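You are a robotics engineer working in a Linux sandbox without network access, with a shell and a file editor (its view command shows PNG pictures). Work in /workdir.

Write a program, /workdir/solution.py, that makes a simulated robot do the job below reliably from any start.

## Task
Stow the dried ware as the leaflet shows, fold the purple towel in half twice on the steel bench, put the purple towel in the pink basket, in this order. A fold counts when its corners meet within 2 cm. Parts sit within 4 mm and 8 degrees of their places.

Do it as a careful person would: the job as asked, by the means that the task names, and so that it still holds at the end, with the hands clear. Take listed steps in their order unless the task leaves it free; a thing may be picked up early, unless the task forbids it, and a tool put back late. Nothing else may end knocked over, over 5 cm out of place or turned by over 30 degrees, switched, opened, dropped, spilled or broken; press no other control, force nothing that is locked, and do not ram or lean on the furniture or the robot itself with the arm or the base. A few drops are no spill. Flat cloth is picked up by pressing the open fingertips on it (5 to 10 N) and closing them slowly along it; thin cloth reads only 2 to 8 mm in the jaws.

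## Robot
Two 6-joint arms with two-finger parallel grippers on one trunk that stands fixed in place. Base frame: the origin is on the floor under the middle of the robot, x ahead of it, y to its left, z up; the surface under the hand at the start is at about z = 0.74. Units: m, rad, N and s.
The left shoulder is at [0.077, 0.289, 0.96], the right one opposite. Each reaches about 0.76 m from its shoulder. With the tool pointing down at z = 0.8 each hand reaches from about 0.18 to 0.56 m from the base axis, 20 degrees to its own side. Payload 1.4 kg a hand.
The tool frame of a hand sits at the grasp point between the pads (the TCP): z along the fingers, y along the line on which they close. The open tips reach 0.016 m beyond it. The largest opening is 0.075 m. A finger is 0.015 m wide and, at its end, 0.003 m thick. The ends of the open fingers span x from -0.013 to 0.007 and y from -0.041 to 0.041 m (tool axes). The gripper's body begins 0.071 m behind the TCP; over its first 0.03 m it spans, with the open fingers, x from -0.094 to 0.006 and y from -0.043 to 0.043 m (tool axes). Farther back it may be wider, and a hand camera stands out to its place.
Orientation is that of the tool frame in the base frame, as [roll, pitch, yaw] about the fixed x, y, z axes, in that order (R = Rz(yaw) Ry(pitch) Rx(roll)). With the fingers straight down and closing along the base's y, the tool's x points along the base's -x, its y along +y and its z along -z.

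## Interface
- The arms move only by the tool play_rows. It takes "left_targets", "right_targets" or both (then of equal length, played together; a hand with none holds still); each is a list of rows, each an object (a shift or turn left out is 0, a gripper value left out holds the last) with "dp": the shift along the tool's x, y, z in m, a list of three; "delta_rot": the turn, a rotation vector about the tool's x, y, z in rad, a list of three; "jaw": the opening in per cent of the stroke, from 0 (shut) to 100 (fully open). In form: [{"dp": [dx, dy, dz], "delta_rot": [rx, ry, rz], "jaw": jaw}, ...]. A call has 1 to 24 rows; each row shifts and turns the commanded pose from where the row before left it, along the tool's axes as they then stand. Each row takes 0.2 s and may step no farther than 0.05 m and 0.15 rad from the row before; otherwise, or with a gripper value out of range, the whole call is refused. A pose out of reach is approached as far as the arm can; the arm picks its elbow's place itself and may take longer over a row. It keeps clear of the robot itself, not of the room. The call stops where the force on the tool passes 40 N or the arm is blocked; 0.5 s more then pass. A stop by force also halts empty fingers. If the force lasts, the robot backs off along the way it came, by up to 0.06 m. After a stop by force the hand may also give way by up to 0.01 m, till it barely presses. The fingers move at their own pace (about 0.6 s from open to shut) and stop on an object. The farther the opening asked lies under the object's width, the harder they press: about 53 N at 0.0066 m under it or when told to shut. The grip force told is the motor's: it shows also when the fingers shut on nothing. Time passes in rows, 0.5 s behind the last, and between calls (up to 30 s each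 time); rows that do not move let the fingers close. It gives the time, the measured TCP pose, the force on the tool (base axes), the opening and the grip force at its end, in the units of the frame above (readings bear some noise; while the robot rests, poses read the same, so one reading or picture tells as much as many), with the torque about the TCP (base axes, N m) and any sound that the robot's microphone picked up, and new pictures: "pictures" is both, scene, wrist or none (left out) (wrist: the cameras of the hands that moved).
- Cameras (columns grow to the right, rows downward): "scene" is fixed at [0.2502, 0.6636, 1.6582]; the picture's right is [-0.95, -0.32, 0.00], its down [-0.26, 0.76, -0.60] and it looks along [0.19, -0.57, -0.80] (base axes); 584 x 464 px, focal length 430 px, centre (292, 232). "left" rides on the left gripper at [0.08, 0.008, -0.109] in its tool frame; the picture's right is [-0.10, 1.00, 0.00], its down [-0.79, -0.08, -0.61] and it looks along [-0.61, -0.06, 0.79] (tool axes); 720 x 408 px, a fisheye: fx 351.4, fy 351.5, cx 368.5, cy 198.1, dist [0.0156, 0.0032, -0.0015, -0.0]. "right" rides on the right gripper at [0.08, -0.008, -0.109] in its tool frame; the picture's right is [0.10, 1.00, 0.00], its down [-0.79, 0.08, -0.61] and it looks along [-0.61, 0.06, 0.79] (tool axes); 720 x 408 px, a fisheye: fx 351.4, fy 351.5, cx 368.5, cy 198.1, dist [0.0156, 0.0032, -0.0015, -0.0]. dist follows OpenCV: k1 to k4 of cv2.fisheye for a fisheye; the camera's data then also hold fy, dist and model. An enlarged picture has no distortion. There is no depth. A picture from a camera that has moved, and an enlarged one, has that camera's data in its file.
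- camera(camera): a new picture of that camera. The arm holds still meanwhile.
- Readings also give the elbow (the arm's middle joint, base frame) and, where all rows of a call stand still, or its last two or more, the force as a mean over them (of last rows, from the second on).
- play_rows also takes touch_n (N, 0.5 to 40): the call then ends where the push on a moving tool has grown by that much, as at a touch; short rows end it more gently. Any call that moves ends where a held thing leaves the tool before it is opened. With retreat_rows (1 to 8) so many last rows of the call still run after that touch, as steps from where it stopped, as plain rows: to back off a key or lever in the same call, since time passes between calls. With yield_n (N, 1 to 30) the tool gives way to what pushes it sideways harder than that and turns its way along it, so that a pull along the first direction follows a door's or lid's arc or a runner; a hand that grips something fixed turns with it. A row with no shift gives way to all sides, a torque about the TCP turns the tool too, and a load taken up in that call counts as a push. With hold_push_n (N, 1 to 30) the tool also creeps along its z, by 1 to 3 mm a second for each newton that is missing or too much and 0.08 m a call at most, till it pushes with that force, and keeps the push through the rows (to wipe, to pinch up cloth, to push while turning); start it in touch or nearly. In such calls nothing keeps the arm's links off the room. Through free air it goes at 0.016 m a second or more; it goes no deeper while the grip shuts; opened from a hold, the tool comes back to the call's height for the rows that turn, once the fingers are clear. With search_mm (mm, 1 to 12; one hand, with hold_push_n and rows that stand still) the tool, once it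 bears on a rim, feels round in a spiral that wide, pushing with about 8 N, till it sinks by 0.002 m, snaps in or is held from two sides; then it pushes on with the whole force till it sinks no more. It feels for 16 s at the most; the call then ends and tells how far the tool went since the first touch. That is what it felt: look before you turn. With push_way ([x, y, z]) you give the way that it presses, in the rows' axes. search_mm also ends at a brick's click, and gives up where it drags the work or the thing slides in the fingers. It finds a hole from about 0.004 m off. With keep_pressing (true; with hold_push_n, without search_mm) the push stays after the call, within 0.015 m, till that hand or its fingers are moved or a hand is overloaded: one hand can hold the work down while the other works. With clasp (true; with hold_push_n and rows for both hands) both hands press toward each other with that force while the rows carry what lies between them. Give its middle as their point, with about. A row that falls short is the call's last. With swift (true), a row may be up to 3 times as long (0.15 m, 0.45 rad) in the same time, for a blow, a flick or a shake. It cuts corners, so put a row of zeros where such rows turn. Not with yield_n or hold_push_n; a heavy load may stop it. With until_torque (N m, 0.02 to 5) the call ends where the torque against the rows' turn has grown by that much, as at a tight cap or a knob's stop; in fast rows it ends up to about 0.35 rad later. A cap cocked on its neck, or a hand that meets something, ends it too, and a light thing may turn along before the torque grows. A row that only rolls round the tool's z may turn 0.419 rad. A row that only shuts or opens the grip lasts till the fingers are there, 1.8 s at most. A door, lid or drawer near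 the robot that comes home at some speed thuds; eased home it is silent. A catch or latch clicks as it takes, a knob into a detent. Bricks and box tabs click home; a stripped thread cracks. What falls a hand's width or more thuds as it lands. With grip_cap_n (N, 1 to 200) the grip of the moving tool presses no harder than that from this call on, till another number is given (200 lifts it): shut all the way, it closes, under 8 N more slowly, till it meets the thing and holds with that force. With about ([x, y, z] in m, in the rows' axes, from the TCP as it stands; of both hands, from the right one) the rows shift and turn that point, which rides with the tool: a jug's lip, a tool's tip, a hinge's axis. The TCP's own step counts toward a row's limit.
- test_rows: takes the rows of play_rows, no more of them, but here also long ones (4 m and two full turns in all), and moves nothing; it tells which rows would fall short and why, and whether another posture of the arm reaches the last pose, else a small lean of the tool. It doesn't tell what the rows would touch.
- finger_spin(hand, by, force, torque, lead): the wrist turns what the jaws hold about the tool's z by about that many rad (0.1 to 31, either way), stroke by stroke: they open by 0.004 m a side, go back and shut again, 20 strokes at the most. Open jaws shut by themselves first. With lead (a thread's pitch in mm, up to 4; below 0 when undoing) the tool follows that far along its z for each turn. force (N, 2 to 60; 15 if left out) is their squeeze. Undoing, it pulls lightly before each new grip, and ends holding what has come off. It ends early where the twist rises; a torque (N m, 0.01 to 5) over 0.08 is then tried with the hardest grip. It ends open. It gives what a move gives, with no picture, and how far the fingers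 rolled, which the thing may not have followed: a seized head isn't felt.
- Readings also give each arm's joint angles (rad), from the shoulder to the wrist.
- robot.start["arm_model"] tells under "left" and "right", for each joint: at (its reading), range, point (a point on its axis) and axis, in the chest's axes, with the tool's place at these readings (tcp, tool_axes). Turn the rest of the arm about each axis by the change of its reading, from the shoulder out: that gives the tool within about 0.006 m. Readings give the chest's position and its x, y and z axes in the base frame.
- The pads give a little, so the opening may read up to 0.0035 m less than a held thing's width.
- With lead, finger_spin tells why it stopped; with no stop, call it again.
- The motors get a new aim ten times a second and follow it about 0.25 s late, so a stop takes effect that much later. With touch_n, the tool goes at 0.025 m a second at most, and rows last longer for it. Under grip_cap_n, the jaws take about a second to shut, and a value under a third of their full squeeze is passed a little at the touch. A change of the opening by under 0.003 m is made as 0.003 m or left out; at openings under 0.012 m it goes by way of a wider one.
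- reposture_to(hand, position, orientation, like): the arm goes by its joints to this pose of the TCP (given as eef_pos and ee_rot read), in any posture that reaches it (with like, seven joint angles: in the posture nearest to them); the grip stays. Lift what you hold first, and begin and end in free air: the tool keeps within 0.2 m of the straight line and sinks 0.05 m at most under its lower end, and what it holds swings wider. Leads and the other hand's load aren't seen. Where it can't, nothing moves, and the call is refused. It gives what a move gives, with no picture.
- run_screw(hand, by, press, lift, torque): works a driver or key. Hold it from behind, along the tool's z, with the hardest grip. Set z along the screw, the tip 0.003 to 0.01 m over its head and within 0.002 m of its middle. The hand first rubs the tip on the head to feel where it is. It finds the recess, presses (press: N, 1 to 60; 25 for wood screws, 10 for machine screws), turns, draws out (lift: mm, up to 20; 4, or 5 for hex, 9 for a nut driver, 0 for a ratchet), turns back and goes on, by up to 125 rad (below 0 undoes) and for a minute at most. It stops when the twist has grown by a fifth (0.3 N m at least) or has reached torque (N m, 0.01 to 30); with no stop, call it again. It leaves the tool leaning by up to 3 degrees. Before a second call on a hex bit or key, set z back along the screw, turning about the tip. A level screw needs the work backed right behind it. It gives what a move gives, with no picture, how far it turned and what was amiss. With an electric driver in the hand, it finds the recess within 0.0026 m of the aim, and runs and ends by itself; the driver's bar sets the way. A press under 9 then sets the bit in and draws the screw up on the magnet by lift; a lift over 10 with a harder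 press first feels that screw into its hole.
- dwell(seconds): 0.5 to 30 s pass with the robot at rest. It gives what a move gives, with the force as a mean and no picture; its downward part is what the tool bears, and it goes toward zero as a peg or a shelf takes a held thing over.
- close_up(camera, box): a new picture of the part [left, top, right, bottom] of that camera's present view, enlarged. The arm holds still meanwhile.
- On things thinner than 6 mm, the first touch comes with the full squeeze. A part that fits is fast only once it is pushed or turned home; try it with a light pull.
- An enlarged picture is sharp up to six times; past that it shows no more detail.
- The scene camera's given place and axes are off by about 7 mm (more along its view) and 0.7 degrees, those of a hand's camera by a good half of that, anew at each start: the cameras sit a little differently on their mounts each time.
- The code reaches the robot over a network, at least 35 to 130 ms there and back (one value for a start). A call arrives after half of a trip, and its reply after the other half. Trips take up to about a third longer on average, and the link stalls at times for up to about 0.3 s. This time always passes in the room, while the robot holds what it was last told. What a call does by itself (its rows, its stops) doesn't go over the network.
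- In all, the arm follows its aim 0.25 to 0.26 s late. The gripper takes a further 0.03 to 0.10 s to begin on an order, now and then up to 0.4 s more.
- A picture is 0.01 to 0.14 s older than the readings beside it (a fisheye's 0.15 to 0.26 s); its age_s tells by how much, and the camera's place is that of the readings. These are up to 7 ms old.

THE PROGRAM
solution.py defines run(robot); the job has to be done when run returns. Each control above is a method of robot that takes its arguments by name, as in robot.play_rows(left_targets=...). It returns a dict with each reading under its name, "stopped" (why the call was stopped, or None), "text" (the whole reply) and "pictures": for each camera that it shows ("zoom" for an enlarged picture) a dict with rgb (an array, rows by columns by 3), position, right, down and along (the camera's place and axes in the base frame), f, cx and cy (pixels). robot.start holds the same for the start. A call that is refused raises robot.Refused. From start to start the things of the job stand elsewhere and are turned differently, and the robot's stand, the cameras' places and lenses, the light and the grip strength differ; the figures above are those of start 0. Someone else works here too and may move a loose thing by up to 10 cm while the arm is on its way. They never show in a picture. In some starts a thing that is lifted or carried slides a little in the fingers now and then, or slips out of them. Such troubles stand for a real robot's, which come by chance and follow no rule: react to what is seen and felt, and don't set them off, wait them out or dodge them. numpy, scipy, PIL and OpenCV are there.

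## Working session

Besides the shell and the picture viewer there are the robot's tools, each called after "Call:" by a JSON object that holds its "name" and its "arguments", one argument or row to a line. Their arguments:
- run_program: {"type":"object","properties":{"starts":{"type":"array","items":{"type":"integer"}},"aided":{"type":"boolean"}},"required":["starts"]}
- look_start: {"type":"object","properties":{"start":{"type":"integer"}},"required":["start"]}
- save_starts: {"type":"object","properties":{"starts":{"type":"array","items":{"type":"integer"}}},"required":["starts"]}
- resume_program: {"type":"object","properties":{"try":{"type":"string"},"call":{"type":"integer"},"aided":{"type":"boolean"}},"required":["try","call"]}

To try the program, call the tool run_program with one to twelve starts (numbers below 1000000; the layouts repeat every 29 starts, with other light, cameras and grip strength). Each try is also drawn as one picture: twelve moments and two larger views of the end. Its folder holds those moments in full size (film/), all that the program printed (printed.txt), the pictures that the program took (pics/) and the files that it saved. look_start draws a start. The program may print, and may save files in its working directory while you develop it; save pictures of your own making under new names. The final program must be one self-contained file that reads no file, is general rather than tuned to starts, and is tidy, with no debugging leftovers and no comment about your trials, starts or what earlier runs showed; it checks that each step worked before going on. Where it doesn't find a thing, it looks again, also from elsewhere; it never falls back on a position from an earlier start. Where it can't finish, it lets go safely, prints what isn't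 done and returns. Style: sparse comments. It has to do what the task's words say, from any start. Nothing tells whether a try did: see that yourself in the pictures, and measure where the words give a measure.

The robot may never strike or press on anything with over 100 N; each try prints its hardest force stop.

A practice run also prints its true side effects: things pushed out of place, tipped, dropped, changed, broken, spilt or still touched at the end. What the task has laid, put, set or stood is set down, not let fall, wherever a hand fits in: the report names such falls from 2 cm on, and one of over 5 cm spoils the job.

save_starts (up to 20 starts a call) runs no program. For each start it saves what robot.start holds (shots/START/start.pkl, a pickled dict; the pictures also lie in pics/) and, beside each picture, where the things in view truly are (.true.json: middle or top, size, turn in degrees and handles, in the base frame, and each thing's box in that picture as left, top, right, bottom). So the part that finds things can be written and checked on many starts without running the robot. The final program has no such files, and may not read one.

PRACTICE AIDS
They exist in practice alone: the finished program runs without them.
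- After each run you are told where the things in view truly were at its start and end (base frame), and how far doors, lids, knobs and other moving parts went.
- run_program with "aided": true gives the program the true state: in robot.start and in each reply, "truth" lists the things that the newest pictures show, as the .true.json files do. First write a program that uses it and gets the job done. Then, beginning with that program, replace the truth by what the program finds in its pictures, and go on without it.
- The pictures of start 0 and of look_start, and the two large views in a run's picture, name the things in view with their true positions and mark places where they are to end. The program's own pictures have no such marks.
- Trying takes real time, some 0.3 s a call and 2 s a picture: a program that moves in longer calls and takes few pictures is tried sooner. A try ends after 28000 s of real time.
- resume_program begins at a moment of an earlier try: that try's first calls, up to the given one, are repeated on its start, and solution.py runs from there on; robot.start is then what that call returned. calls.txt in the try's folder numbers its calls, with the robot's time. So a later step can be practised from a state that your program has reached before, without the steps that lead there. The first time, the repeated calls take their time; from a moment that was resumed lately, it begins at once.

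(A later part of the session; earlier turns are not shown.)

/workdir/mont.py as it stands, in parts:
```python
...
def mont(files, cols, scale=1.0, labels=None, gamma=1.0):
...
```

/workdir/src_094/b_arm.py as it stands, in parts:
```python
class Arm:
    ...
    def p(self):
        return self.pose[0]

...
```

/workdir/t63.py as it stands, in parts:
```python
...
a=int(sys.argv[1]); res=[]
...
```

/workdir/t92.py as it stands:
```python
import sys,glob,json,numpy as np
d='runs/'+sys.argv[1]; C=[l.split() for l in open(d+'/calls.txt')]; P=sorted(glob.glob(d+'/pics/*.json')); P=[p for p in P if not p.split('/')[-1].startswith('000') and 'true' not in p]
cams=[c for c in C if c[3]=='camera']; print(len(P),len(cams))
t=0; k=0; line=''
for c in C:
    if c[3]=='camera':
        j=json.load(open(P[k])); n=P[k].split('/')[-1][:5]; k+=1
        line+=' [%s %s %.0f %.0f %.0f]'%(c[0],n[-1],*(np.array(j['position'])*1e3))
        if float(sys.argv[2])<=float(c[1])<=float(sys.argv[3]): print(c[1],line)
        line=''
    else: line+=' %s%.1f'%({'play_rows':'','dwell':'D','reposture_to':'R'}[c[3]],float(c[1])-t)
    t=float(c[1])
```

View /workdir/runs/094_start215/film.png

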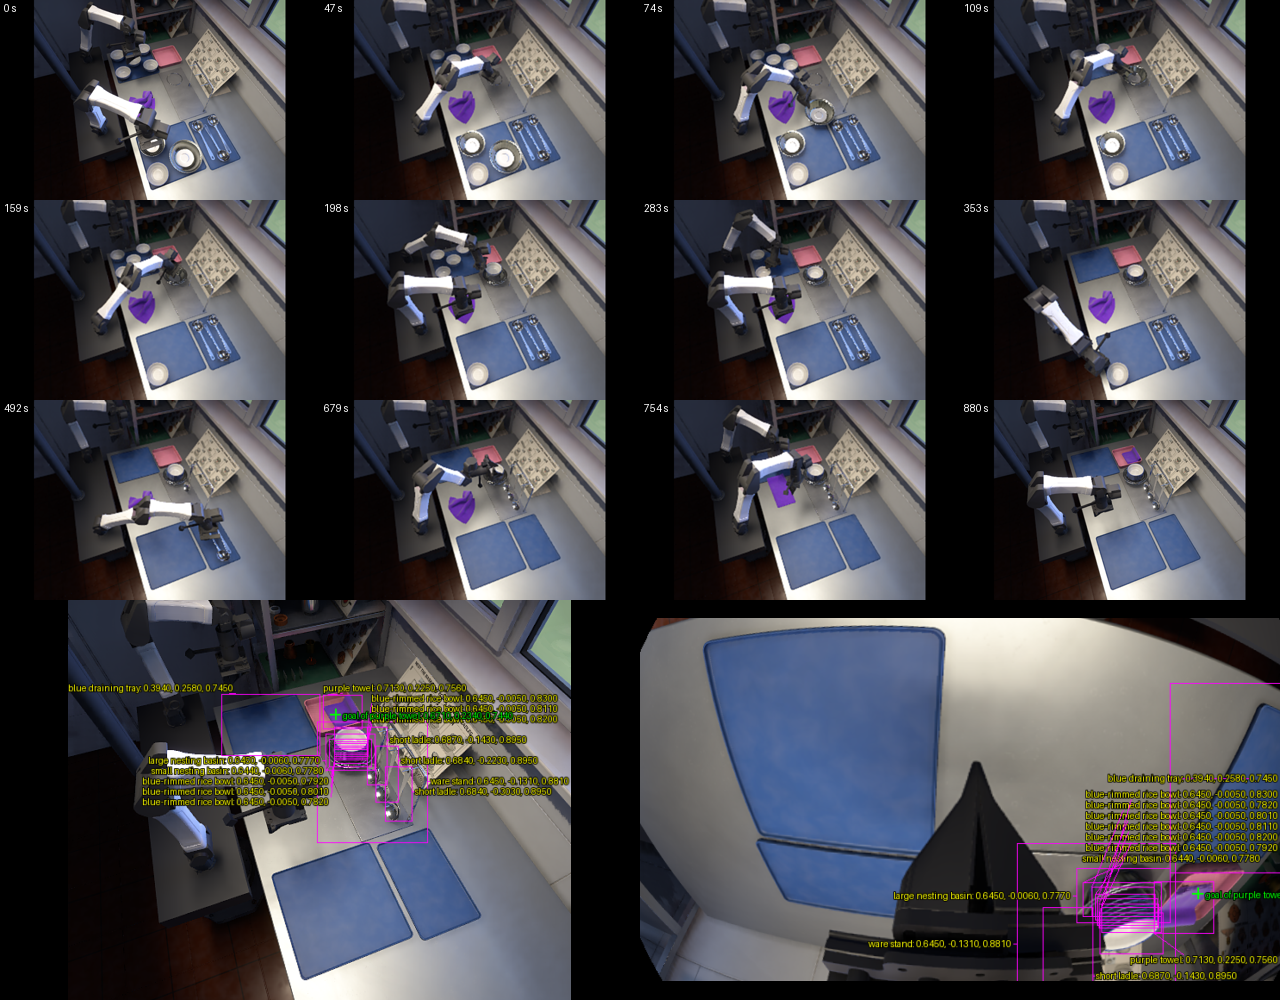

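```bash
cd /workdir && cat src/g_towel.py
```

```text
CORNER_GAP, LAYER, WIDTH = 0.035, 0.0013, 0.272
NUDGED = vec(0.004, 0.008, 0.0005, 1e-5, 1e-5, 0.03)
HANG, BASKET, BASKET_RIM, BASKET_FLOOR = 0.295, 0.2, BENCH + 0.032, BENCH + 0.004
# How far the towel's left end should stand out over the tray's rim: when spread, and after the second fold.
OVER, FREE = 0.01, 0.014
# By the number of layers: how far from the corner they are clamped, the overhang that this needs, and the finger's reach under them.
CLAMPS = {2: (0.062, (0.006, 0.019), 0.015), 4: (0.045, (0.009, 0.022), 0.028)}
# The hem's way over the first fold: ahead of its end, above it, and the fingers' tilt.
ARC = ((-0.108, 0.076, 0), (-0.062, 0.07, 3), (-0.025, 0.049, 6), (-0.003, 0.027, 8), (0.009, 0.011, 10), (0.017, 0, 10))


def tips(p, R):
    """The hand's pose that has the lower edge of the fingertips at p."""
    return p - R @ vec(np.clip(-0.025 * R[2, 0], -0.004, 0.004), 0, TIP), R


def rolled(roll, facing=-90):
    """Tool axes: the fingers, one over the other, point toward facing and a little to its left."""
    return about(UP, facing + 90) @ about(AHEAD, -roll) @ tool(0, 18)


def trunk_gap(p, R):
    return hand_points(p, R, 0.03)[1][:, 0].min() - 0.185


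def awkward(arm, p, R):
    """How ill a place of the fingertips suits an arm: above 3 it cannot be taken."""
    pose = tips(p, R)
    spare = arm.spare(*pose)
    return max(0, 0.3 - spare) + 9 * (spare < 0.08) - 150 * min(0, trunk_gap(*pose))


class Pinch:
    """A pinch across the hem, by a corner; the hem runs along, the side edge inward."""

    def __init__(self, arm, corner, inward, along, swing, lean):
        along = unit(along + np.cross(inward, UP) * np.sign(np.cross(inward, UP) @ along))
        inward = unit(inward - along * (inward @ along))
        self.arm, self.swing, self.lean = arm, swing, lean
        self.p, self.R = at(corner, BENCH + 0.002) + 0.0125 * inward + 0.014 * along, tool(bearing(along) + swing, lean)
        # Where on the cloth the inner finger takes hold.
        inner = self.p - corner + about(UP, swing) @ inward * CORNER_GAP / 2
        self.depth, self.margin = inner @ inward, inner @ along
        self.cost = awkward(arm, self.p, self.R) + (swing / 35) ** 2 + abs(lean - 12) / 50

    def hung(self, middle):
        """The fingertips' place and axes that hold the hem taut about a middle."""
        sign = self.arm.sign
        return middle + (SIDE / 2 - self.margin - 0.001) * sign * ASIDE, tool(np.clip(self.swing, -10, 10) - 90 * sign, 15)


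class Hem:
    """Two neighbouring corners; the left hand is for the first."""

    def __init__(self, shape, first, second):
        self.shape, self.corners = shape, (first, second)
        self.middle, chord = (first.p + second.p) / 2, first.p - second.p
        self.yaw = wrap(bearing(chord) - 90)
        length = (second.index - first.index) % len(shape.outline) * Shape.CELL
        self.doubt = (first.doubt + second.doubt + abs(length - SIDE) / 0.03 + abs(self.yaw) / 150
                      + 9 * (not 0.15 < np.linalg.norm(chord) < SIDE + 0.012))

    def pinches(self, arms, middle=None, spin=0.0, leans=(12, 2, 22)):
        """The best pinch for each hand, as the hem lies or after a slide."""
        R, middle = about(UP, spin), self.middle if middle is None else middle
        return [min((Pinch(arm, middle + R @ (c.p - self.middle), *(R @ e for e in (c.back, c.forth)[::arm.sign]), swing, lean)
                     for swing in range(-20, 21, 10) for lean in leans), key=lambda pinch: pinch.cost)
                for arm, c in zip(arms, self.corners)]


class Cloth(Job):
    """Looking at cloth, and pinching, carrying and sliding it."""

    def __init__(self, room):
        super().__init__(room)
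        self.tray = max(room.all_of(TRAY), key=lambda tray: tray.p[1])
        self.far = min(room.stand.p[0] - 0.125, 0.48)
        self.lane = self.rim + OVER + 0.007 - SIDE / 2
        self.last_seen = at(np.median(room.cloth, axis=0) if len(room.cloth) else (self.far - 0.15, self.lane), BENCH)

    @property
    def rim(self):
        """Where the tray's rim runs beside the towel."""
        return self.tray.point(self.far - 0.12 - self.tray.p[0], -0.155, 0)[1]

    def replace_tray(self, shift=0 * UP):
        """The tray is light: where a finger has pushed it, later pictures have to find its place anew."""
        things, old = self.room.things, self.tray
        self.tray = things[things.index(old)] = Thing(TRAY, old.p + shift, old.R, NUDGED)

    def overlook(self, place):
        """Both hands look at a place, from its two sides."""
        paths = {}
        for arm in self.body.arms:
            p = vec(np.clip(place[0] + 0.04, 0.3, self.far - 0.03), np.clip(place[1], -0.3, 0.15) + 0.2 * arm.sign, 0.96)
            paths[arm] = [arm.leaned(at(arm.p, max(arm.p[2], 0.9)), arm.R), arm.leaned(p, tool(-45 * arm.sign), 0.1)]
        self.body.move({arm: path[:1] for arm, path in paths.items()})
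        self.body.move({arm: path[1:] for arm, path in paths.items()}, jaw=0, rest=3)
        return [self.room.look(arm) for arm in self.body.arms]

    def see(self):
        """The towel's whole outline."""
        sweep = [vec(x, self.lane + y, BENCH) for y in (0, 0.25, -0.25) for x in (0.3, self.far)]
        for place in [self.last_seen, *sweep]:
            views = []
            with suppress(Again):
                for again in range(3):
                    views += self.overlook(place)
                    shape = Shape(views, place)
                    whole = shape.sure.mean() > 0.97
                    if whole and (again or dist(shape.middle, place) < 0.06):
                        self.last_seen = shape.middle
                        keep('see', self, views, shape)
                        return shape
                    place = shape.middle if whole else shape.outline[~shape.sure].mean(0)
        raise GiveUp("the towel was not found")

    def corner_near(self, views, p, within, z=0.003):
        """The corner at a place, from the first picture that shows it clearly."""
        found = []
        for view in views:
            with suppress(Again):
                shape = Shape([view], p, z=BENCH + z)
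                keep('corner', self, [view], shape)
                found += sorted((c for c in shape.corners() if dist(c.p, p) < within), key=lambda c: dist(c.p, p) + 0.005 * c.doubt)[:1]
            if found and found[-1].doubt < 0.8:
                break
        if not found:
            raise Again("a corner is not where it should be")
        return min(found, key=lambda c: c.doubt)

    def sighted(self, views, p):
        """A raised corner, where the pictures' rays to it meet."""
        rays = [unit(self.corner_near([view], p, 0.04, 0.01).p - view.p) for view in views]
        across = [np.eye(3) - np.outer(ray, ray) for ray in rays]
        return np.linalg.solve(sum(across), sum(M @ view.p for M, view in zip(across, views)))

    def hover(self, places, gap):
        """places: {arm: (fingertips' place, axes)}. Brings the open hands near them, and looks."""
        poses = {arm: tips(p + 0.03 * UP - 0.04 * R[:, 2], R) for arm, (p, R) in places.items()}
        self.body.move({arm: [(at(p, 0.86), R), (p, R)] for arm, (p, R) in poses.items()}, jaw=gap, rest=3)
        return [self.room.look(arm) for arm in places]

    def press(self, places, thick, push):
        """Sets the open fingertips on the cloth; gives the options that keep them pressed."""
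        body, poses = self.body, {arm: tips(p + (0.012 + thick) * UP, R) for arm, (p, R) in places.items()}
        body.move({arm: [pose] for arm, pose in poses.items()}, step=0.02, rest=1)
        for arm, pose in poses.items():
            body.trim(arm, *pose, 0.0015, 1)
        body.move({arm: [(arm.goal()[0] - (0.012 + 0.7 * thick) * UP, None)] for arm in poses}, step=0.005)
        options = {"hold_push_n": push, "push_way": unit(sum(-R[2] for _, R in places.values())).tolist()}
        body.play({arm: [{}] * 4 for arm in poses}, **options)
        return options

    def pinch(self, places, thick=0.0, push=6, drift=0 * UP):
        """Presses, and closes the fingers slowly along the cloth; the hand follows by drift per metre of gap."""
        options = self.press(places, thick, push)
        for _ in range(4):
            gap = max(arm.gap for arm in places)
            with suppress(Again):
                self.body.grip(list(places), 0, int(gap / 0.004) + 1, drift * gap, **options)
                break
        tlog('pinched', self.body.reply, self.room)

    def slide_jaws(self, arm, gap, still, **options):
        """Brings the jaws to a gap; the finger that lies toward still keeps its place."""
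        side = arm.R[:, 1] * np.sign(arm.R[:, 1] @ still)
        for _ in range(3):
            with suppress(Again):
                change = arm.gap - gap
                return self.body.grip([arm], gap, int(abs(change) / 0.004) + 1, side * change / 2, **options)

    def clamp(self, corner, edge, layers, skew=0.0):
        """The left hand takes all layers flat between its fingers, where they stand out over the tray's rim. Its lower finger
        gets deeper under them by pushing the rim ahead. Gives the place of the fingertips on the cloth."""
        body, arm, (inset, _, bite) = self.body, self.body.left, CLAMPS[layers]
        here, wide = vec(corner[0] - inset, self.rim, BENCH), 0.04 + 0.005 * layers
        push = np.clip(self.rim + bite - edge, 0.001 * (layers - 2), 0.004 * layers - 0.0005)

        def pose(out, z, gap=wide, roll=64):
            """By the place of the lower fingertip."""
            R = rolled(roll, skew - 90)
            return here + vec(0, out, z) - R @ vec(0.002, gap / 2 + 0.002, TIP), R

        self.park(body.right)
        self.travel(arm, *pose(0.055, 0.03), 0.88, jaw=wide, rest=3)
        self.room.look(arm)
        here[1], out = self.rim, 0.0095 - push
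        rel('before', here, self, AHEAD, ASIDE, 'ABCD'); trayerr(self)
        body.go(arm, *pose(0.035, 0.0072), step=0.01, rest=1)
        body.trim(arm, *pose(0.035, 0.0062), 0.001, 1)
        body.shift(arm, (out - 0.035) * ASIDE, step=0.004, rest=1)
        body.trim(arm, *pose(out, 0.0062), 0.002, 1)
        self.replace_tray(min(0, (arm.p - pose(0.006, 0)[0])[1]) * ASIDE)
        log('   REL in', ((arm.p - pose(0, 0)[0]) * 1e3).round(1), arm.force); trayerr(self)
        body.go(arm, *pose(out, 0.015), step=0.003)
        stages = np.linspace((out, 0.015, wide, 64), (out - 0.006, 0.015, 0, 52), 13)[1:]
        with suppress(Again):
            body.play({arm: [arm.row_to(arm.chain.pose(arm.solve(*pose(*stage))[0]), stage[2]) for stage in stages] + [{}]})
        rel('shut', here, self, AHEAD, ASIDE, 'ABCD'); log('   REL gap %.1f' % (1e3 * arm.gap), ((arm.p + TIP * arm.R[:, 2] - here) * 1e3).round(1))
        if arm.gap < (layers - 0.5) * LAYER:
            self.slip_off(arm, ASIDE)
            raise Again("not all layers are in the fingers")
        return arm.p + TIP * arm.R[:, 2]

    def slip_off(self, arm, way):
        """Opens, and draws the lower finger out from under the cloth."""
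        self.slide_jaws(arm, 0.028, -UP)
        self.body.shift(arm, 0.02 * way + 0.002 * UP, step=0.005)
        self.body.shift(arm, 0.04 * UP - 0.04 * arm.R[:, 2], step=0.014)

    def held_at(self, arm, p, R):
        """The pose with the fingertips at p, leaned no more than reach and trunk need."""
        poses = (tips(p, about(ASIDE, tilt) @ R) for tilt in range(0, 41, 4))
        pose = next((pose for pose in poses if trunk_gap(*pose) > 0), tips(p, R))
        for _ in range(2):
            pose = tips(p, arm.leaned(*pose, 0.07)[1])
        return pose

    def carry(self, paths, exact=False, **options):
        """paths: {arm: [(fingertips' place, axes), ...]}."""
        paths = {arm: [self.held_at(arm, *pose) for pose in path] for arm, path in paths.items()}
        self.body.move(paths, **{"step": 0.02, "jaw": 0, "rest": 1, **options})
        if exact: tlog('  carried', self.body.reply, self.room)
        if min(arm.gap for arm in paths) < 0.0008:
            raise Again("the towel is not in the fingers")
        for arm in paths if exact else ():
            self.body.trim(arm, *paths[arm][-1], 0.002, 1)

    def let_go(self, arms, gap, by, sweep=0 * UP):
        """Opens while the hands shift, so that the held edge has room to fall, and lifts them."""
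        self.body.grip(arms, gap, 8, by)
        tlog('  opened', self.body.reply, self.room)
        self.body.move({arm: [(arm.goal()[0] + sweep + 0.003 * UP, None), (arm.goal()[0] + sweep + 0.05 * UP, None)]
                        for arm in arms}, step=0.01)
        self.body.anchor(arms)

    def slide(self, start, end, spin):
        """Presses the open fingertips on the towel, and moves and turns it on the bench."""
        start, end = at(start, BENCH + 0.003), at(end, BENCH + 0.003)
        cost, arm, facing, lean = min(
            ((awkward(arm, start, tool(facing, lean)) + awkward(arm, end, tool(facing + spin, lean)) + lean / 100, arm, facing, lean)
             for arm in self.body.arms for facing in range(-135, 136, 15) for lean in (0, 12, 24)), key=lambda way: way[0])
        log('slide', start, end, spin, cost, arm.side, facing, lean)
        if cost > 3:
            raise Again("the towel is out of reach")
        self.park(self.other(arm))
        self.travel(arm, *tips(start + 0.07 * UP, tool(facing, lean)), jaw=OPEN)
        options = self.press({arm: (start, tool(facing, lean))}, 0.0, 5)
        tlog('  pressed', self.body.reply, self.room)
        goal = arm.p + tips(end, tool(facing + spin, lean))[0] - tips(start, tool(facing, lean))[0]
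        for _ in range(2):
            if dist(goal, arm.p) > 0.0015:
                self.body.go(arm, arm.goal()[0] + at(goal - arm.p, 0), tool(facing + spin, lean), step=0.008, angle=0.06, rest=2, **options)
            log('   slid', ((arm.p - goal) * 1e3).round(1)[:2])
        self.body.shift(arm, 0.07 * UP, step=0.015)
        self.body.anchor([arm])
        self.last_seen = end


class Folding(Cloth):
    """Spreads and folds the towel, and puts it in the basket."""

    def hem_of(self, shape):
        corners = [c for c in shape.corners() if c.doubt < 1.5]
        hem = min((Hem(shape, a, b) for a, b in product(corners, corners) if a is not b), key=lambda h: h.doubt, default=None)
        log('   hems', sorted(round(float(Hem(shape, a, b).doubt), 2) for a, b in product(corners, corners) if a is not b)[:3])
        return hem if hem and hem.doubt < 4 else None

    def arrange(self, hem):
        """Slides the towel to where both hands can take its hem."""
        places = [(vec(x, self.lane + y, BENCH), spin) for x in (0.3, 0.32) for y in (-0.03, 0, 0.03)
                  for spin in np.arange(-30, 31, 10) - hem.yaw]
        middle, spin = min(places, key=lambda o: sum(p.cost for p in hem.pinches(self.body.arms, *o, (12,)))
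                           + 2 * dist(o[0], hem.middle) + abs(o[1]) / 200)
        end = middle + about(UP, spin) @ (hem.shape.middle - hem.middle)
        self.slide(hem.shape.middle, end, np.clip(spin, -90, 90))

    def lay_half(self, pinches, aside=0.0, step=0.02):
        """Hangs the towel free, and lays its lower half down."""
        tops = {p.arm: p.hung(vec(self.far, self.lane + aside, BENCH + HANG)) for p in pinches}
        self.carry({arm: [(top - 0.04 * AHEAD, R), (top, R)] for arm, (top, R) in tops.items()}, step=0.025, rest=5)
        self.carry({arm: [(at(top, BENCH + 0.006) + vec(-(0.252 + 0.005 * (arm.sign > 0)) * np.sin(t), 0, 0.25 * np.cos(t)), R)
                          for t in np.radians([8, 22, 36, 50, 64])] for arm, (top, R) in tops.items()}, step=step, rest=3)

    def lay_out(self, pinches):
        """Lifts the towel by its hem and lays half of it down, its left edge over the rim; gives the two corners that lie."""
        tops, flat = [p.hung(vec(self.far, self.lane, BENCH + HANG)) for p in pinches], True
        self.carry({p.arm: [(p.p + 0.01 * UP, p.R), (p.p + 0.03 * UP, p.R)] for p in pinches}, step=0.01)
        self.body.anchor(self.body.arms)
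        self.carry({p.arm: [(p.p + vec(0.03, 0, 0.07), p.R), (at((p.p + top) / 2, 0.93), blend((top, p.R), (top, R), 0.5)[1])]
                    for p, (top, R) in zip(pinches, tops)}, step=0.025, rest=0)
        for attempt in range(8):
            if not flat:
                # A corner that has caught on the rim keeps its crease till it has lain flat, beside the rim or beyond it.
                self.lay_half(pinches, (0.026, -0.028)[attempt % 2])
            self.lay_half(pinches, step=0.02 if flat else 0.045)
            views, middle = [self.room.snap(arm) for arm in self.body.arms], vec(self.far - 0.06, self.lane, BENCH)
            flat, short = False, 0.0
            with suppress(Again):
                right = self.corner_near(views[::-1], middle - WIDTH / 2 * ASIDE, 0.06)
                short = self.rim + OVER - WIDTH - right.p[1]
                log('   far', right.p, round(right.doubt, 2), 'short %.0f' % (short * 1e3))
                rel('far', vec(0, self.rim, 0), self, AHEAD, ASIDE, 'AB')
                left = self.sighted(views, right.p + WIDTH * ASIDE)
                log('   REL seen', ((np.array([right.p, left]) - (0, self.rim, BENCH)) * 1e3).round().ravel(), 'len %.0f' % (1e3 * dist(left, right.p)))
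                flat = right.doubt < 1.3 and abs(dist(left, right.p) - WIDTH) < 0.009
            if flat:
                short = max(short, self.rim + OVER - 0.0022 - left[1])
                if -0.006 < short < 0.0035 or abs(short) < 0.0025 + 0.001 * attempt:
                    return at(left, BENCH), at(right.p, BENCH)
            self.lane += (0.8 if attempt == 0 else 0.6) * short
        raise Again("the towel does not lie flat")

    def first_fold(self, hem):
        """Tells whether it folded the towel, or had to slide it first."""
        arms, pinches = self.body.arms, hem.pinches(self.body.arms)
        log('   pinches', [(p.swing, p.lean, round(float(p.cost), 2)) for p in pinches])
        if max(p.cost for p in pinches) > 0.8:
            self.arrange(hem)
            return False
        views = self.hover({p.arm: (p.p, p.R) for p in pinches}, CORNER_GAP)
        for view, corner in zip(views, hem.corners):
            seen = self.corner_near([view], corner.p, 0.012).p
            log('   hover', ((seen - corner.p) * 1e3).round(1))
            corner.p = (corner.p + seen) / 2
        pinches = hem.pinches(arms)
        self.pinch({p.arm: (p.p, p.R) for p in pinches})
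        if max(arm.gap for arm in arms) > 3 * LAYER:
            raise Again("too much cloth is in the fingers")
        self.fold_over(pinches, self.lay_out(pinches))
        return True

    def fold_over(self, pinches, ends):
        """Lays the hem on the two corners that lie; the left one lies higher, on the rim."""
        arms, side = self.body.arms, unit(ends[0] - ends[1])
        way, paths = np.cross(side, UP), {}
        for p, end, height, short in zip(pinches, ends, (0.023, 0.014), (0.018, 0.01)):
            end = at(end, BENCH + height) - (p.depth + short) * way + (0.004 - p.margin * p.arm.sign) * side
            paths[p.arm] = [(end + x * way + z * UP, about(side, -tilt) @ p.arm.R) for x, z, tilt in ARC]
        self.carry(paths)
        # The inner fingers pin the cloth while the hem unfolds.
        options = self.press({arm: (path[-1][0] - 0.012 * UP, path[-1][1]) for arm, path in paths.items()}, 0.002, 4)
        tlog('  pressed', self.body.reply, self.room)
        self.body.grip(arms, 0.045, 10, 0.021 * way, **options)
        self.body.play({arm: [{}] * 2 for arm in arms}, **options)
        tlog('  opened', self.body.reply, self.room)
        self.body.move({arm: [(arm.goal()[0] + 0.05 * UP, None)] for arm in arms}, step=0.01)
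        self.body.anchor(arms)
        self.last_seen = (ends[0] + ends[1]) / 2 - SIDE / 4 * way

    def edges(self, view, *xs):
        """Where the towel's far edge crosses the rim, and how far its left end stands out at some places; by a picture
        from over the rim, where height does not mislead."""
        shape = Shape([view], vec(xs[0], self.rim, BENCH), z=BENCH + 0.016)
        keep('edge', self, [view], shape)
        outline = shape.outline[shape.sure]
        strips = [outline[abs(outline[:, 0] - x) < 0.01, 1] for x in xs]
        if not all(map(len, strips)):
            raise Again("the towel's end is not seen")
        rel('true', vec(0, self.rim, 0), self, AHEAD, ASIDE, 'ABCD'); trayerr(self)
        out = [y[y > y.max() - 0.006].mean() for y in strips]
        log('   REL edge', ((np.array(out) - self.rim) * 1e3).round(1), (np.array(xs) * 1e3).round())
        return outline[abs(outline[:, 1] - self.rim) < 0.003, 0].max(initial=0), *out

    def clampable(self, shape, layers):
        """The left end's far corner, its edge where it is clamped, and its skew, if it stands out over the rim by the right
        amount; else slides it so."""
        arm, (_, axes, _), (inset, (least, most), _) = self.body.left, shape.box(), CLAMPS[layers]
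        skew = wrap(2 * bearing(axes[:, 0]) - 180) / 2 * (layers == 2)
        x = shape.outline[shape.outline[:, 1] > shape.outline[:, 1].max() - 0.06, 0].max()
        if abs(skew) > 30 or abs(shape.outline[:, 1].max() - self.rim) > 0.12:
            raise GiveUp("the folded towel is out of place")
        self.travel(arm, vec(x - 0.085, self.rim + 0.008, 0.9), tool(), jaw=OPEN, rest=3)
        view = self.room.snap(arm)
        self.room.refit([view], self.tray, (16, 10, 6, 3))
        _, corner, edge = self.edges(self.room.take_in(view), x - 0.02, x - inset)
        if least < edge - self.rim < most and abs(skew) < 6:
            return vec(x, corner, BENCH), edge, skew
        short, pivot = self.rim + (least + most) / 2 - edge, vec(x - inset, edge, BENCH)
        # The cloth lags behind the fingers.
        short = 1.25 * short if short < 0 else short + 0.001 * layers
        self.slide(shape.middle, pivot + short * ASIDE + about(UP, -skew) @ (shape.middle - pivot), -skew)

    def second_fold(self, corner, edge, skew):
        """The left hand hangs the strip by its left end, lays the other end over the rim, and folds it back."""
        arm, held = self.body.left, self.clamp(corner, edge, 2, skew)
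        here, reach = vec(held[0], self.rim, BENCH), edge - held[1] - 0.201
        path = lambda origin, *stages: {arm: [(origin + vec(0, y, z), rolled(roll)) for y, z, roll in stages]}
        self.carry(path(here, (-0.005, 0.05, 50), (-0.03, 0.15, 40)), rest=0)
        for _ in range(4):
            self.carry(path(here, (-0.03, HANG, 30)), rest=0)
            self.carry(path(here, (0.085, HANG, 30)), step=0.015, rest=6)
            rel('hung', here, self, AHEAD, ASIDE, 'ABCD')
            self.carry(path(here, (0.05, 0.255, 28), (-0.015, 0.225, 26), (-0.075, 0.19, 24), (-0.125, 0.14, 22), (reach, 0.1, 20)),
                       True, step=0.015)
            rel('laid', here, self, AHEAD, ASIDE, 'ABCD')
            self.carry(path(here, (-0.1, 0.115, 25), (-0.05, 0.1, 35)), step=0.014, rest=3)
            view = self.room.snap(arm)
            self.room.refit([view], self.tray, (16, 10, 6, 3))
            far, target, middle = self.edges(view, corner[0] - 0.015, corner[0] - 0.035)
            if 0.003 < middle - self.rim < 0.03:
                break
            reach += 0.5 * (self.rim + FREE - middle)
        ahead = 0.8 * np.clip(far - corner[0], 0, 0.025) - 0.0035
        end = vec(held[0] + ahead, target - 0.8 * (corner[1] - held[1]), BENCH + 0.023)
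        log('   REL depth %.1f %.1f ahead %.1f' % ((corner[1] - held[1]) * 1e3, (edge - held[1]) * 1e3, ahead * 1e3))
        self.carry(path(end, (-0.03, 0.05, 50), (0, 0.022, 55), (0, 0, 55)), True, step=0.012)
        rel('tips', arm.p + TIP * arm.R[:, 2], self, AHEAD, ASIDE, 'ABCD')
        self.slip_off(arm, ASIDE)
        self.last_seen = end - SIDE / 4 * ASIDE

    def folds_in(self, shape, made):
        """How many of the folds that were made the outline bears out."""
        _, _, (long, short) = shape.box()
        log('   box', shape.box()[0], round(bearing(shape.box()[1][:, 0])), '%.0f %.0f' % (long * 1e3, short * 1e3), 'fill %.3f' % (shape.area / long / short))
        if shape.area < 0.8 * long * short or short < 0.11:
            return 0
        return 2 if made == 2 and long < 0.175 else 1 if made and abs(long - SIDE) < 0.022 and short < 0.158 else 0

    def find_basket(self):
        """The basket's middle, the heading of its sides, and the pictures that show it."""
        arm = self.body.left
        for x, y in product((0.03, -0.15), (0.22, 0.2, 0.05, 0.35)):
            place, views = self.room.stand.point(x, y, BASKET_RIM - BENCH), []
            with suppress(Again):
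                for aside in (0, 15, -15):
                    views += filter(None, [self.view_of(arm, place, aside, 0.4)])
                    shape = Shape(views, place, pink, BASKET_RIM)
                    place, axes, sides = shape.box()
                    keep('basket', self, views, shape)
                    log('   basket', place, bearing(axes[:, 0]), sides, shape.sure.mean())
                    if sides[0] > BASKET + 0.035:
                        break
                    if shape.sure.mean() > 0.8 and sides[1] > BASKET - 0.02:
                        # The near wall's outside widens the outline; the far rim is true.
                        facing = (bearing(axes[:, 0]) + 45) % 90 - 45
                        return place + heading(facing) * (((shape.outline - place) @ heading(facing)).max() - BASKET / 2), facing, views
        raise GiveUp("the basket was not found")

    def stow(self, corner, edge, basket, facing):
        """Takes the folded towel by its open end, and lays it in the basket with the spine trailing."""
        arm, way = self.body.left, heading(facing)
        log('CYC before', own(self, -90))
        held = self.clamp(corner, edge, 4)
        self.carry({arm: [(held + vec(0, y, z), rolled(52)) for y, z in ((-0.01, 0.04), (-0.04, 0.11), (-0.04, 0.17))]}, step=0.015, rest=0)
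        log('CYC up    ', own(self, -90), arm.gap)
        origin = at(basket + 0.015 * np.cross(UP, way), BASKET_FLOOR)
        path = lambda *stages: {arm: [(origin + x * way + z * UP, rolled(roll, facing)) for x, z, roll in stages]}
        self.carry(path((-0.2, 0.185, 50)), step=0.025, angle=0.09, rest=3)
        keep('staged', self, [self.room.snap(arm)], None)
        self.carry(path((0.05, 0.185, 50)), step=0.025, rest=4)
        keep('staged', self, [self.room.snap(arm)], None)
        self.carry(path((0.05, 0.135, 50), (0.03, 0.1, 50), (-0.005, 0.055, 46), (-0.033, 0.022, 42), (-0.04, 0.011, 42)), True, step=0.01)
        rel('down', basket, self, way, np.cross(UP, way), 'ABCD')
        self.slip_off(arm, -0.8 * way)
        rel('left', basket, self, way, np.cross(UP, way), 'ABCD')
        log('CYC after ', own(self, facing))

    def in_basket(self):
        """Makes sure that the towel lies folded within the basket; gives its outline and the basket's heading."""
        basket, facing, views = self.find_basket()
        # The basket's shaded walls can look like the towel's sheen.
        shape = Shape(views, basket, lambda rgb: purple(rgb, 1), BENCH + 0.02, 15)
        keep('final', self, views, shape)
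        log('   FINAL', own(self, facing), shape.box()[2], np.abs((shape.outline - basket) @ about(UP, facing))[:, :2].max(0))
        if np.abs((shape.outline - basket) @ about(UP, facing))[:, :2].max() > BASKET / 2 - 0.006 or shape.box()[2][0] > 0.17:
            raise GiveUp("the towel does not lie folded within the basket")
        return shape.outline, facing

    def pat(self, outline, facing):
        """Presses the corners flat, which the pinches have bent up."""
        arm, inward = self.body.left, heading(facing - 45)
        p = at(outline[np.argmin(outline @ inward)], BASKET_FLOOR) + 0.015 * inward
        with suppress(Again):
            R = arm.leaned(*tips(p + 0.05 * UP, tool(facing, 15)), 0.2)[1]
            self.travel(arm, *tips(p + 0.06 * UP, R), 0.85, jaw=0.012, rest=1)
            self.press({arm: (p, R)}, 0.012, 4)
        self.body.shift(arm, 0.06 * UP, step=0.015)
        self.body.anchor([arm])

    def put_down(self):
        """After a mishap: lowers what is in the fingers, and lets go."""
        arms = [arm for arm in self.body.arms if 0.0008 < arm.gap < 0.015]
        for arm in self.body.arms:
            arm.aim = arm.read_pose()
        if arms:
            with suppress(Again):
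                self.carry({arm: [(vec(max(arm.p[0] - 0.7 * (arm.p[2] - BENCH), 0.26), arm.p[1], BENCH + 0.012), arm.R)] for arm in arms})
        with suppress(Again):
            self.let_go([arm for arm in self.body.arms if arm.p[2] < 0.9] or self.body.arms, 0.04, 0.003 * UP)

    def run(self):
        folds = 0
        for _ in range(16):
            try:
                shape = self.see()
                folds = self.folds_in(shape, folds)
                if folds == 2:
                    if end := self.clampable(shape, 4):
                        self.stow(*end[:2], *self.find_basket()[:2])
                        self.pat(*self.in_basket())
                        self.in_basket()
                        return
                elif folds == 1:
                    if end := self.clampable(shape, 2):
                        self.second_fold(*end)
                        folds = 2
                elif hem := self.hem_of(shape):
                    folds = self.first_fold(hem)
                else:
                    self.slide(shape.middle, vec(self.far - 0.13, self.lane - 0.02, BENCH), 30)
            except Again as why:
                log('   AGAIN', why)
                self.put_down()
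        raise GiveUp("the towel could not be folded")
```

```bash
cd /workdir && python3 t92.py 094_start215 790 890; python3 t92.py 094_start214 800 900; cat off.py | head -60; ls runs/094_start215/pics | tail -30
```

```text
138 138
800.8  2.9 1.0 2.0 1.5 1.8 1.0 3.6 [518 l 365 310 1066]
801.1  [519 r 361 -207 1069]
804.2  3.0 [521 l 275 118 1006]
825.6  2.5 5.2 1.4 1.0 1.2 1.3 1.4 1.6 R0.8 1.0 4.0 [533 l 362 309 1067]
826.0  [534 r 358 -208 1069]
829.1  3.1 [536 l 278 116 1007]
834.5  2.4 2.9 [539 l 429 246 1086]
838.8  4.2 [541 l 286 231 827]
876.9  1.8 0.9 2.9 1.4 3.2 3.2 4.8 3.6 5.4 0.9 1.8 1.4 1.8 5.0 [556 l 430 249 1086]
146 146
803.3  2.9 1.0 2.0 1.6 1.8 1.0 3.6 [518 l 361 308 1064]
803.6  [519 r 356 -218 1073]
806.8  3.1 [521 l 273 124 1006]
828.9  2.6 5.2 1.4 1.2 1.4 1.6 1.2 1.6 R0.8 1.0 4.0 [533 l 360 307 1066]
829.3  [534 r 352 -220 1071]
832.4  3.1 [536 l 276 122 1007]
837.5  2.5 2.6 [539 l 384 256 1039]
841.9  4.3 [541 l 279 235 826]
881.8  1.7 1.0 3.0 1.0 1.4 3.2 3.2 5.2 3.6 5.5 1.0 1.8 1.4 1.8 5.0 [557 l 383 258 1038]
894.8  2.7 1.2 1.0 1.6 1.4 1.4 R0.8 2.8 [566 l 380 257 1038]
import glob
for f in sorted(glob.glob('/workdir/src/[a-h]_*.py')): exec(compile(open(f).read(),f,'exec'))
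import pickle,sys,json,os,time,io
exec(open('/workdir/src/dev.py').read().replace("open('log.txt','w')","sys.stdout if os.environ.get('LOG') else io.StringIO()"))
from mont import mont
np.set_printoptions(precision=4,suppress=True,linewidth=200)
class Fake:
    def __init__(s,n): s.start=pickle.load(open(f'/workdir/shots/{n}/start.pkl','rb')) if isinstance(n,int) else n
def truth(n):
    T={}
    for f in glob.glob(f'/workdir/shots/{n%29}/**/*.true.json',recursive=True):
        t=json.load(open(f))
        for o in (t if isinstance(t,list) else t['things']): T[(o['name'],tuple(o.get('centre',o.get('top'))))]=o
    return list(T.values())
def stand_xy(n): return vec(*[t for t in truth(n) if 'stand' in t['name']][0]['centre'][:2],0)
def true_things(n):
    S=stand_xy(n); o=[]
    for k,ps in ((BOWL,[(-245,391),(-356,492),(-356,290),(-134,492),(-134,290),(-355,-487)]),(LARGE_BASIN,[(-173,-451)]),(SMALL_BASIN,[(-330,-314)]),(TRAY,[(-245,391),(-245,-389)])):
        for p in ps: o.append(Thing(k,S+at(vec(*p)/1000,k.foot),spread=vec(4e-4,4e-4,2e-4,1e-5,1e-5,1e-5)))
    return o
def rect(cam,o,e1,e2,w,h,res,grid=0.02,gamma=0.7):
    "image of the plane o+e1*s+e2*t; s right, t down"
    s,t=np.meshgrid((np.arange(int(w/res))+.5)*res,(np.arange(int(h/res))+.5)*res)
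    P=vec(*o)+s[...,None]*vec(*e1)+t[...,None]*vec(*e2); u=cam.project(P)
    im=sample(cam.rgb,u)[...,::-1]*cam.sees(u)[...,None]; im=np.ascontiguousarray((255*(im/255.)**gamma).astype(np.uint8))
    if grid:
        for a in np.arange(0,w,grid):
            for c in np.arange(0,h,grid): cv2.circle(im,(int(a/res),int(c/res)),1,(0,255,255) if abs(a/grid%5)>.01 or abs(c/grid%5)>.01 else (0,0,255),-1)
    return im
def draw(cam,P,col=(0,255,0),im=None,r=1,gamma=0.7,k=1):
    if im is None:
        im=np.ascontiguousarray((255*(cam.rgb[...,::-1]/255.)**gamma).astype(np.uint8))
        if k!=1: im=cv2.resize(im,None,fx=k,fy=k,interpolation=cv2.INTER_CUBIC)
    U=np.atleast_2d(P); U=cam.project(U) if U.shape[-1]==3 else U
    for u in U.reshape(-1,2)*k:
        if np.all(np.abs(u)<5000): cv2.circle(im,(int((u[0]-.5)*16),int((u[1]-.5)*16)),int(r*16),col,-1,cv2.LINE_AA,4)
    return im
def show(v,things=None,k=1,r=.8):
    im=draw(v,np.zeros((0,2)),k=k)
    for t in (v.marks if things is None else things):
        draw(v,v.edges(t,t.outline)[0],(0,0,255),im,r,k=k)
        if t in v.marks: draw(v,v.marks[t][1],(0,255,0),im,r,k=k)
    return im
def old_views(start):
    "views of run 005, with the old calibration"
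    out,st=pickle.load(open(f'/workdir/runs/005_start{start}/cal.pkl','rb')); b=Robot(Fake(st)); C=pickle.load(open('/workdir/cals.pkl','rb')); V=[]
    for a in b.arms: c=C[(start,a.side)]; a.x=np.r_[c[:9],0,0,c[9:]]
    for h,rep in out:
        a=getattr(b,h); cam=Camera(rep['pictures'][h]); R=cam.R@a.mount[1].T; q=a.chain.solve(cam.p-R@a.mount[0],R)[0]
        a.reply=dict(st); a.reply[h+'_joint angles']=np.insert(q,2,0); V.append(View(rep['pictures'][h],a))
    return b,V
class Replay:
    "serves the recorded replies in order"
    def __init__(s,run): s.start,s.calls=pickle.load(open(f'/workdir/runs/{run}/tape.pkl','rb')); s.i=0; s.Refused=RuntimeError; s.run=run
    def full(s,i):
        r=s.calls[i][2]; P={}
        for c,p in r.get('pictures',{}).items():
            f=sorted(glob.glob(f'/workdir/runs/{s.run}/pics/*_{c}.png'))
            if p['rgb'] is None:
                n=sum(c in x[2].get('pictures',{}) for x in s.calls[i:]); p=dict(p,rgb=cv2.imread(f[-n])[...,::-1].copy())
527_right.json
527_right.png
541_left.json
541_left.png
542_right.json
542_right.png
545_left.json
545_left.png
548_left.json
548_left.png
560_left.json
560_left.png
569_left.json
569_left.png
570_right.json
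570_right.png
572_left.json
572_left.png
584_left.json
584_left.png
585_right.json
585_right.png
587_left.json
587_left.png
590_left.json
590_left.png
593_left.json
593_left.png
608_left.json
608_left.png
```

```bash
cd /workdir && cat > t110.py <<'E'
from off import *
ims=[]
for run,ks in (('094_start215',(-3,-1)),('094_start214',(-4,-2,-1))):
    P=sorted(glob.glob(f'runs/{run}/pics/*.png'),key=lambda p:int(p.split('/')[-1].split('_')[0]))
    for k in ks:
        im=cv2.imread(P[k])[::-1,::-1]; im=np.ascontiguousarray((255*(im/255.)**.8).astype(np.uint8)); cv2.putText(im,run[-3:]+P[k][-14:],(30,14),0,.45,(0,255,255),1); ims.append(im)
cv2.imwrite('v/a.png',mont(ims,2,1))
E
python3 t110.py; cat src/g_shape.py; sed -n 60,120p off.py
```

```text
SIDE = 0.275
AHEAD, ASIDE = vec(1, 0, 0), vec(0, 1, 0)


def straight(points):
    """The middle of some points, the direction from the first to the last, and how far they stray from that line."""
    middle = points.mean(0)
    way = np.linalg.svd(points - middle, full_matrices=False)[2][0]
    return middle, way * np.sign(way @ (points[-1] - points[0])), np.abs(np.cross(points - middle, way)[:, 2]).max()


def crossing(a, way_a, b, way_b):
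    return a + way_a * np.cross(b - a, way_b)[2] / (np.cross(way_a, way_b)[2] + 1e-12)


class Corner:
    """A corner of an outline, with the edges that leave it clockwise and anticlockwise."""

    def __init__(self, shape, index):
        (a, self.back, stray_a), (b, self.forth, stray_b) = (
            straight(shape.outline.take(index + s * np.arange(5, 29), 0, mode="wrap")) for s in (-1, 1))
        self.index, self.p = index, crossing(a, self.back, b, self.forth)
        self.angle = np.degrees(np.arccos(np.clip(self.back @ self.forth, -1, 1)))
        self.blunt = np.linalg.norm(shape.outline - self.p, axis=1).min()
        self.stray = max(stray_a, stray_b)
        self.raised = (np.linalg.norm(shape.disputed - self.p, axis=1) < 0.025).sum() * Shape.CELL ** 2 / 0.05
        self.doubt = abs(self.angle - 90) / 40 + (self.blunt + self.stray + self.raised) / 0.012


class Shape:
    """The patch of a colour on a level: what some pictures show in that colour, and none in another."""

    CELL, HALF = 0.001, 300

    def __init__(self, views, around, colour=purple, z=BENCH + 0.003, neck=1):
        self.origin = at(around, z) - self.HALF * self.CELL * vec(1, 1, 0)
        cells = self.places(np.dstack(np.indices((2 * self.HALF,) * 2)))
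        yes, no = np.zeros((2, *cells.shape[:2]), bool)
        for view in views:
            u = view.project(cells)
            seen = view.sees(u) & (sample(view.room, u) > 0)
            coloured = sample(colour(view.rgb).astype(np.float32), u) > 0.5
            yes, no = yes | (seen & coloured), no | (seen & ~coloured)
        patch = cv2.morphologyEx((yes & ~no).astype(np.uint8), cv2.MORPH_CLOSE, np.ones((3, 3)))
        patch = cv2.morphologyEx(patch, cv2.MORPH_OPEN, cv2.getStructuringElement(cv2.MORPH_ELLIPSE, (neck, neck)))
        outline = max(cv2.findContours(patch, cv2.RETR_EXTERNAL, cv2.CHAIN_APPROX_NONE)[0], key=cv2.contourArea, default=None)
        self.area = 0.0 if outline is None else cv2.contourArea(outline) * self.CELL ** 2
        if self.area < 0.001:
            raise Again("it is not in view")
        filled = cv2.drawContours(np.zeros_like(patch), [outline], 0, 1, -1)
        self.middle = self.places(np.argwhere(filled).mean(0))
        self.disputed = self.places(np.argwhere(yes & no & (filled == 0)))
        outline = ndimage.gaussian_filter1d(outline[:, 0, ::-1].astype(float), 1.5, axis=0, mode="wrap")
        length = np.r_[0, np.linalg.norm(np.diff(outline, axis=0), axis=1).cumsum()]
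        outline = np.c_[[np.interp(np.arange(0, length[-1]), length, v) for v in outline.T]].T
        self.sure = ndimage.maximum_filter(no, 5)[tuple(outline.round().astype(int).T)]
        self.outline = self.places(outline)

    def places(self, cells):
        return self.origin + self.CELL * cells @ np.eye(3)[:2]

    def corners(self):
        """The outline's outward corners, anticlockwise."""
        before, after = (unit(np.roll(self.outline, 22 * s, 0) - np.roll(self.outline, 3 * s, 0)) for s in (1, -1))
        bend = np.arctan2(np.cross(after, before)[:, 2], -(before * after).sum(1))
        peaks = (bend > 0.8) & (bend == ndimage.maximum_filter1d(bend, 31, mode="wrap"))
        peaks &= ndimage.minimum_filter1d(self.sure, 45, mode="wrap")
        return [Corner(self, i) for i in np.flatnonzero(peaks)]

    def box(self):
        """The middle, axes and sides (the longer first) of the least rectangle around it."""
        middle, sides, angle = cv2.minAreaRect(self.outline[:, :2].astype(np.float32))
        return at(middle, BENCH), about(UP, angle + 90 * (sides[0] < sides[1])), np.sort(sides)[::-1]
                n=sum(c in x[2].get('pictures',{}) for x in s.calls[i:]); p=dict(p,rgb=cv2.imread(f[-n])[...,::-1].copy())
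            P[c]=p
        return dict(r,pictures=P)
    def __getattr__(s,name):
        def f(**k):
            while s.calls[s.i][0]!=name: s.i+=1
            s.i+=1; s.last=s.full(s.i-1); return s.last
        return f
def tape_views(run,b=None,only=None):
    r=Replay(run); b=b or Robot(r); V=[]
    for i,(name,k,rep) in enumerate(r.calls):
        if 'left_eef_pos' in rep: b.take(rep)
        if name in('camera','close_up') and k['camera']!='scene' and (not only or only(i)):
            rep=r.full(i)
            v=View(next(iter(rep['pictures'].values())),getattr(b,k['camera'])); v.truth=rep.get('truth'); v.call=i; v.reply=b.reply; V.append(v)
    return b,V
```

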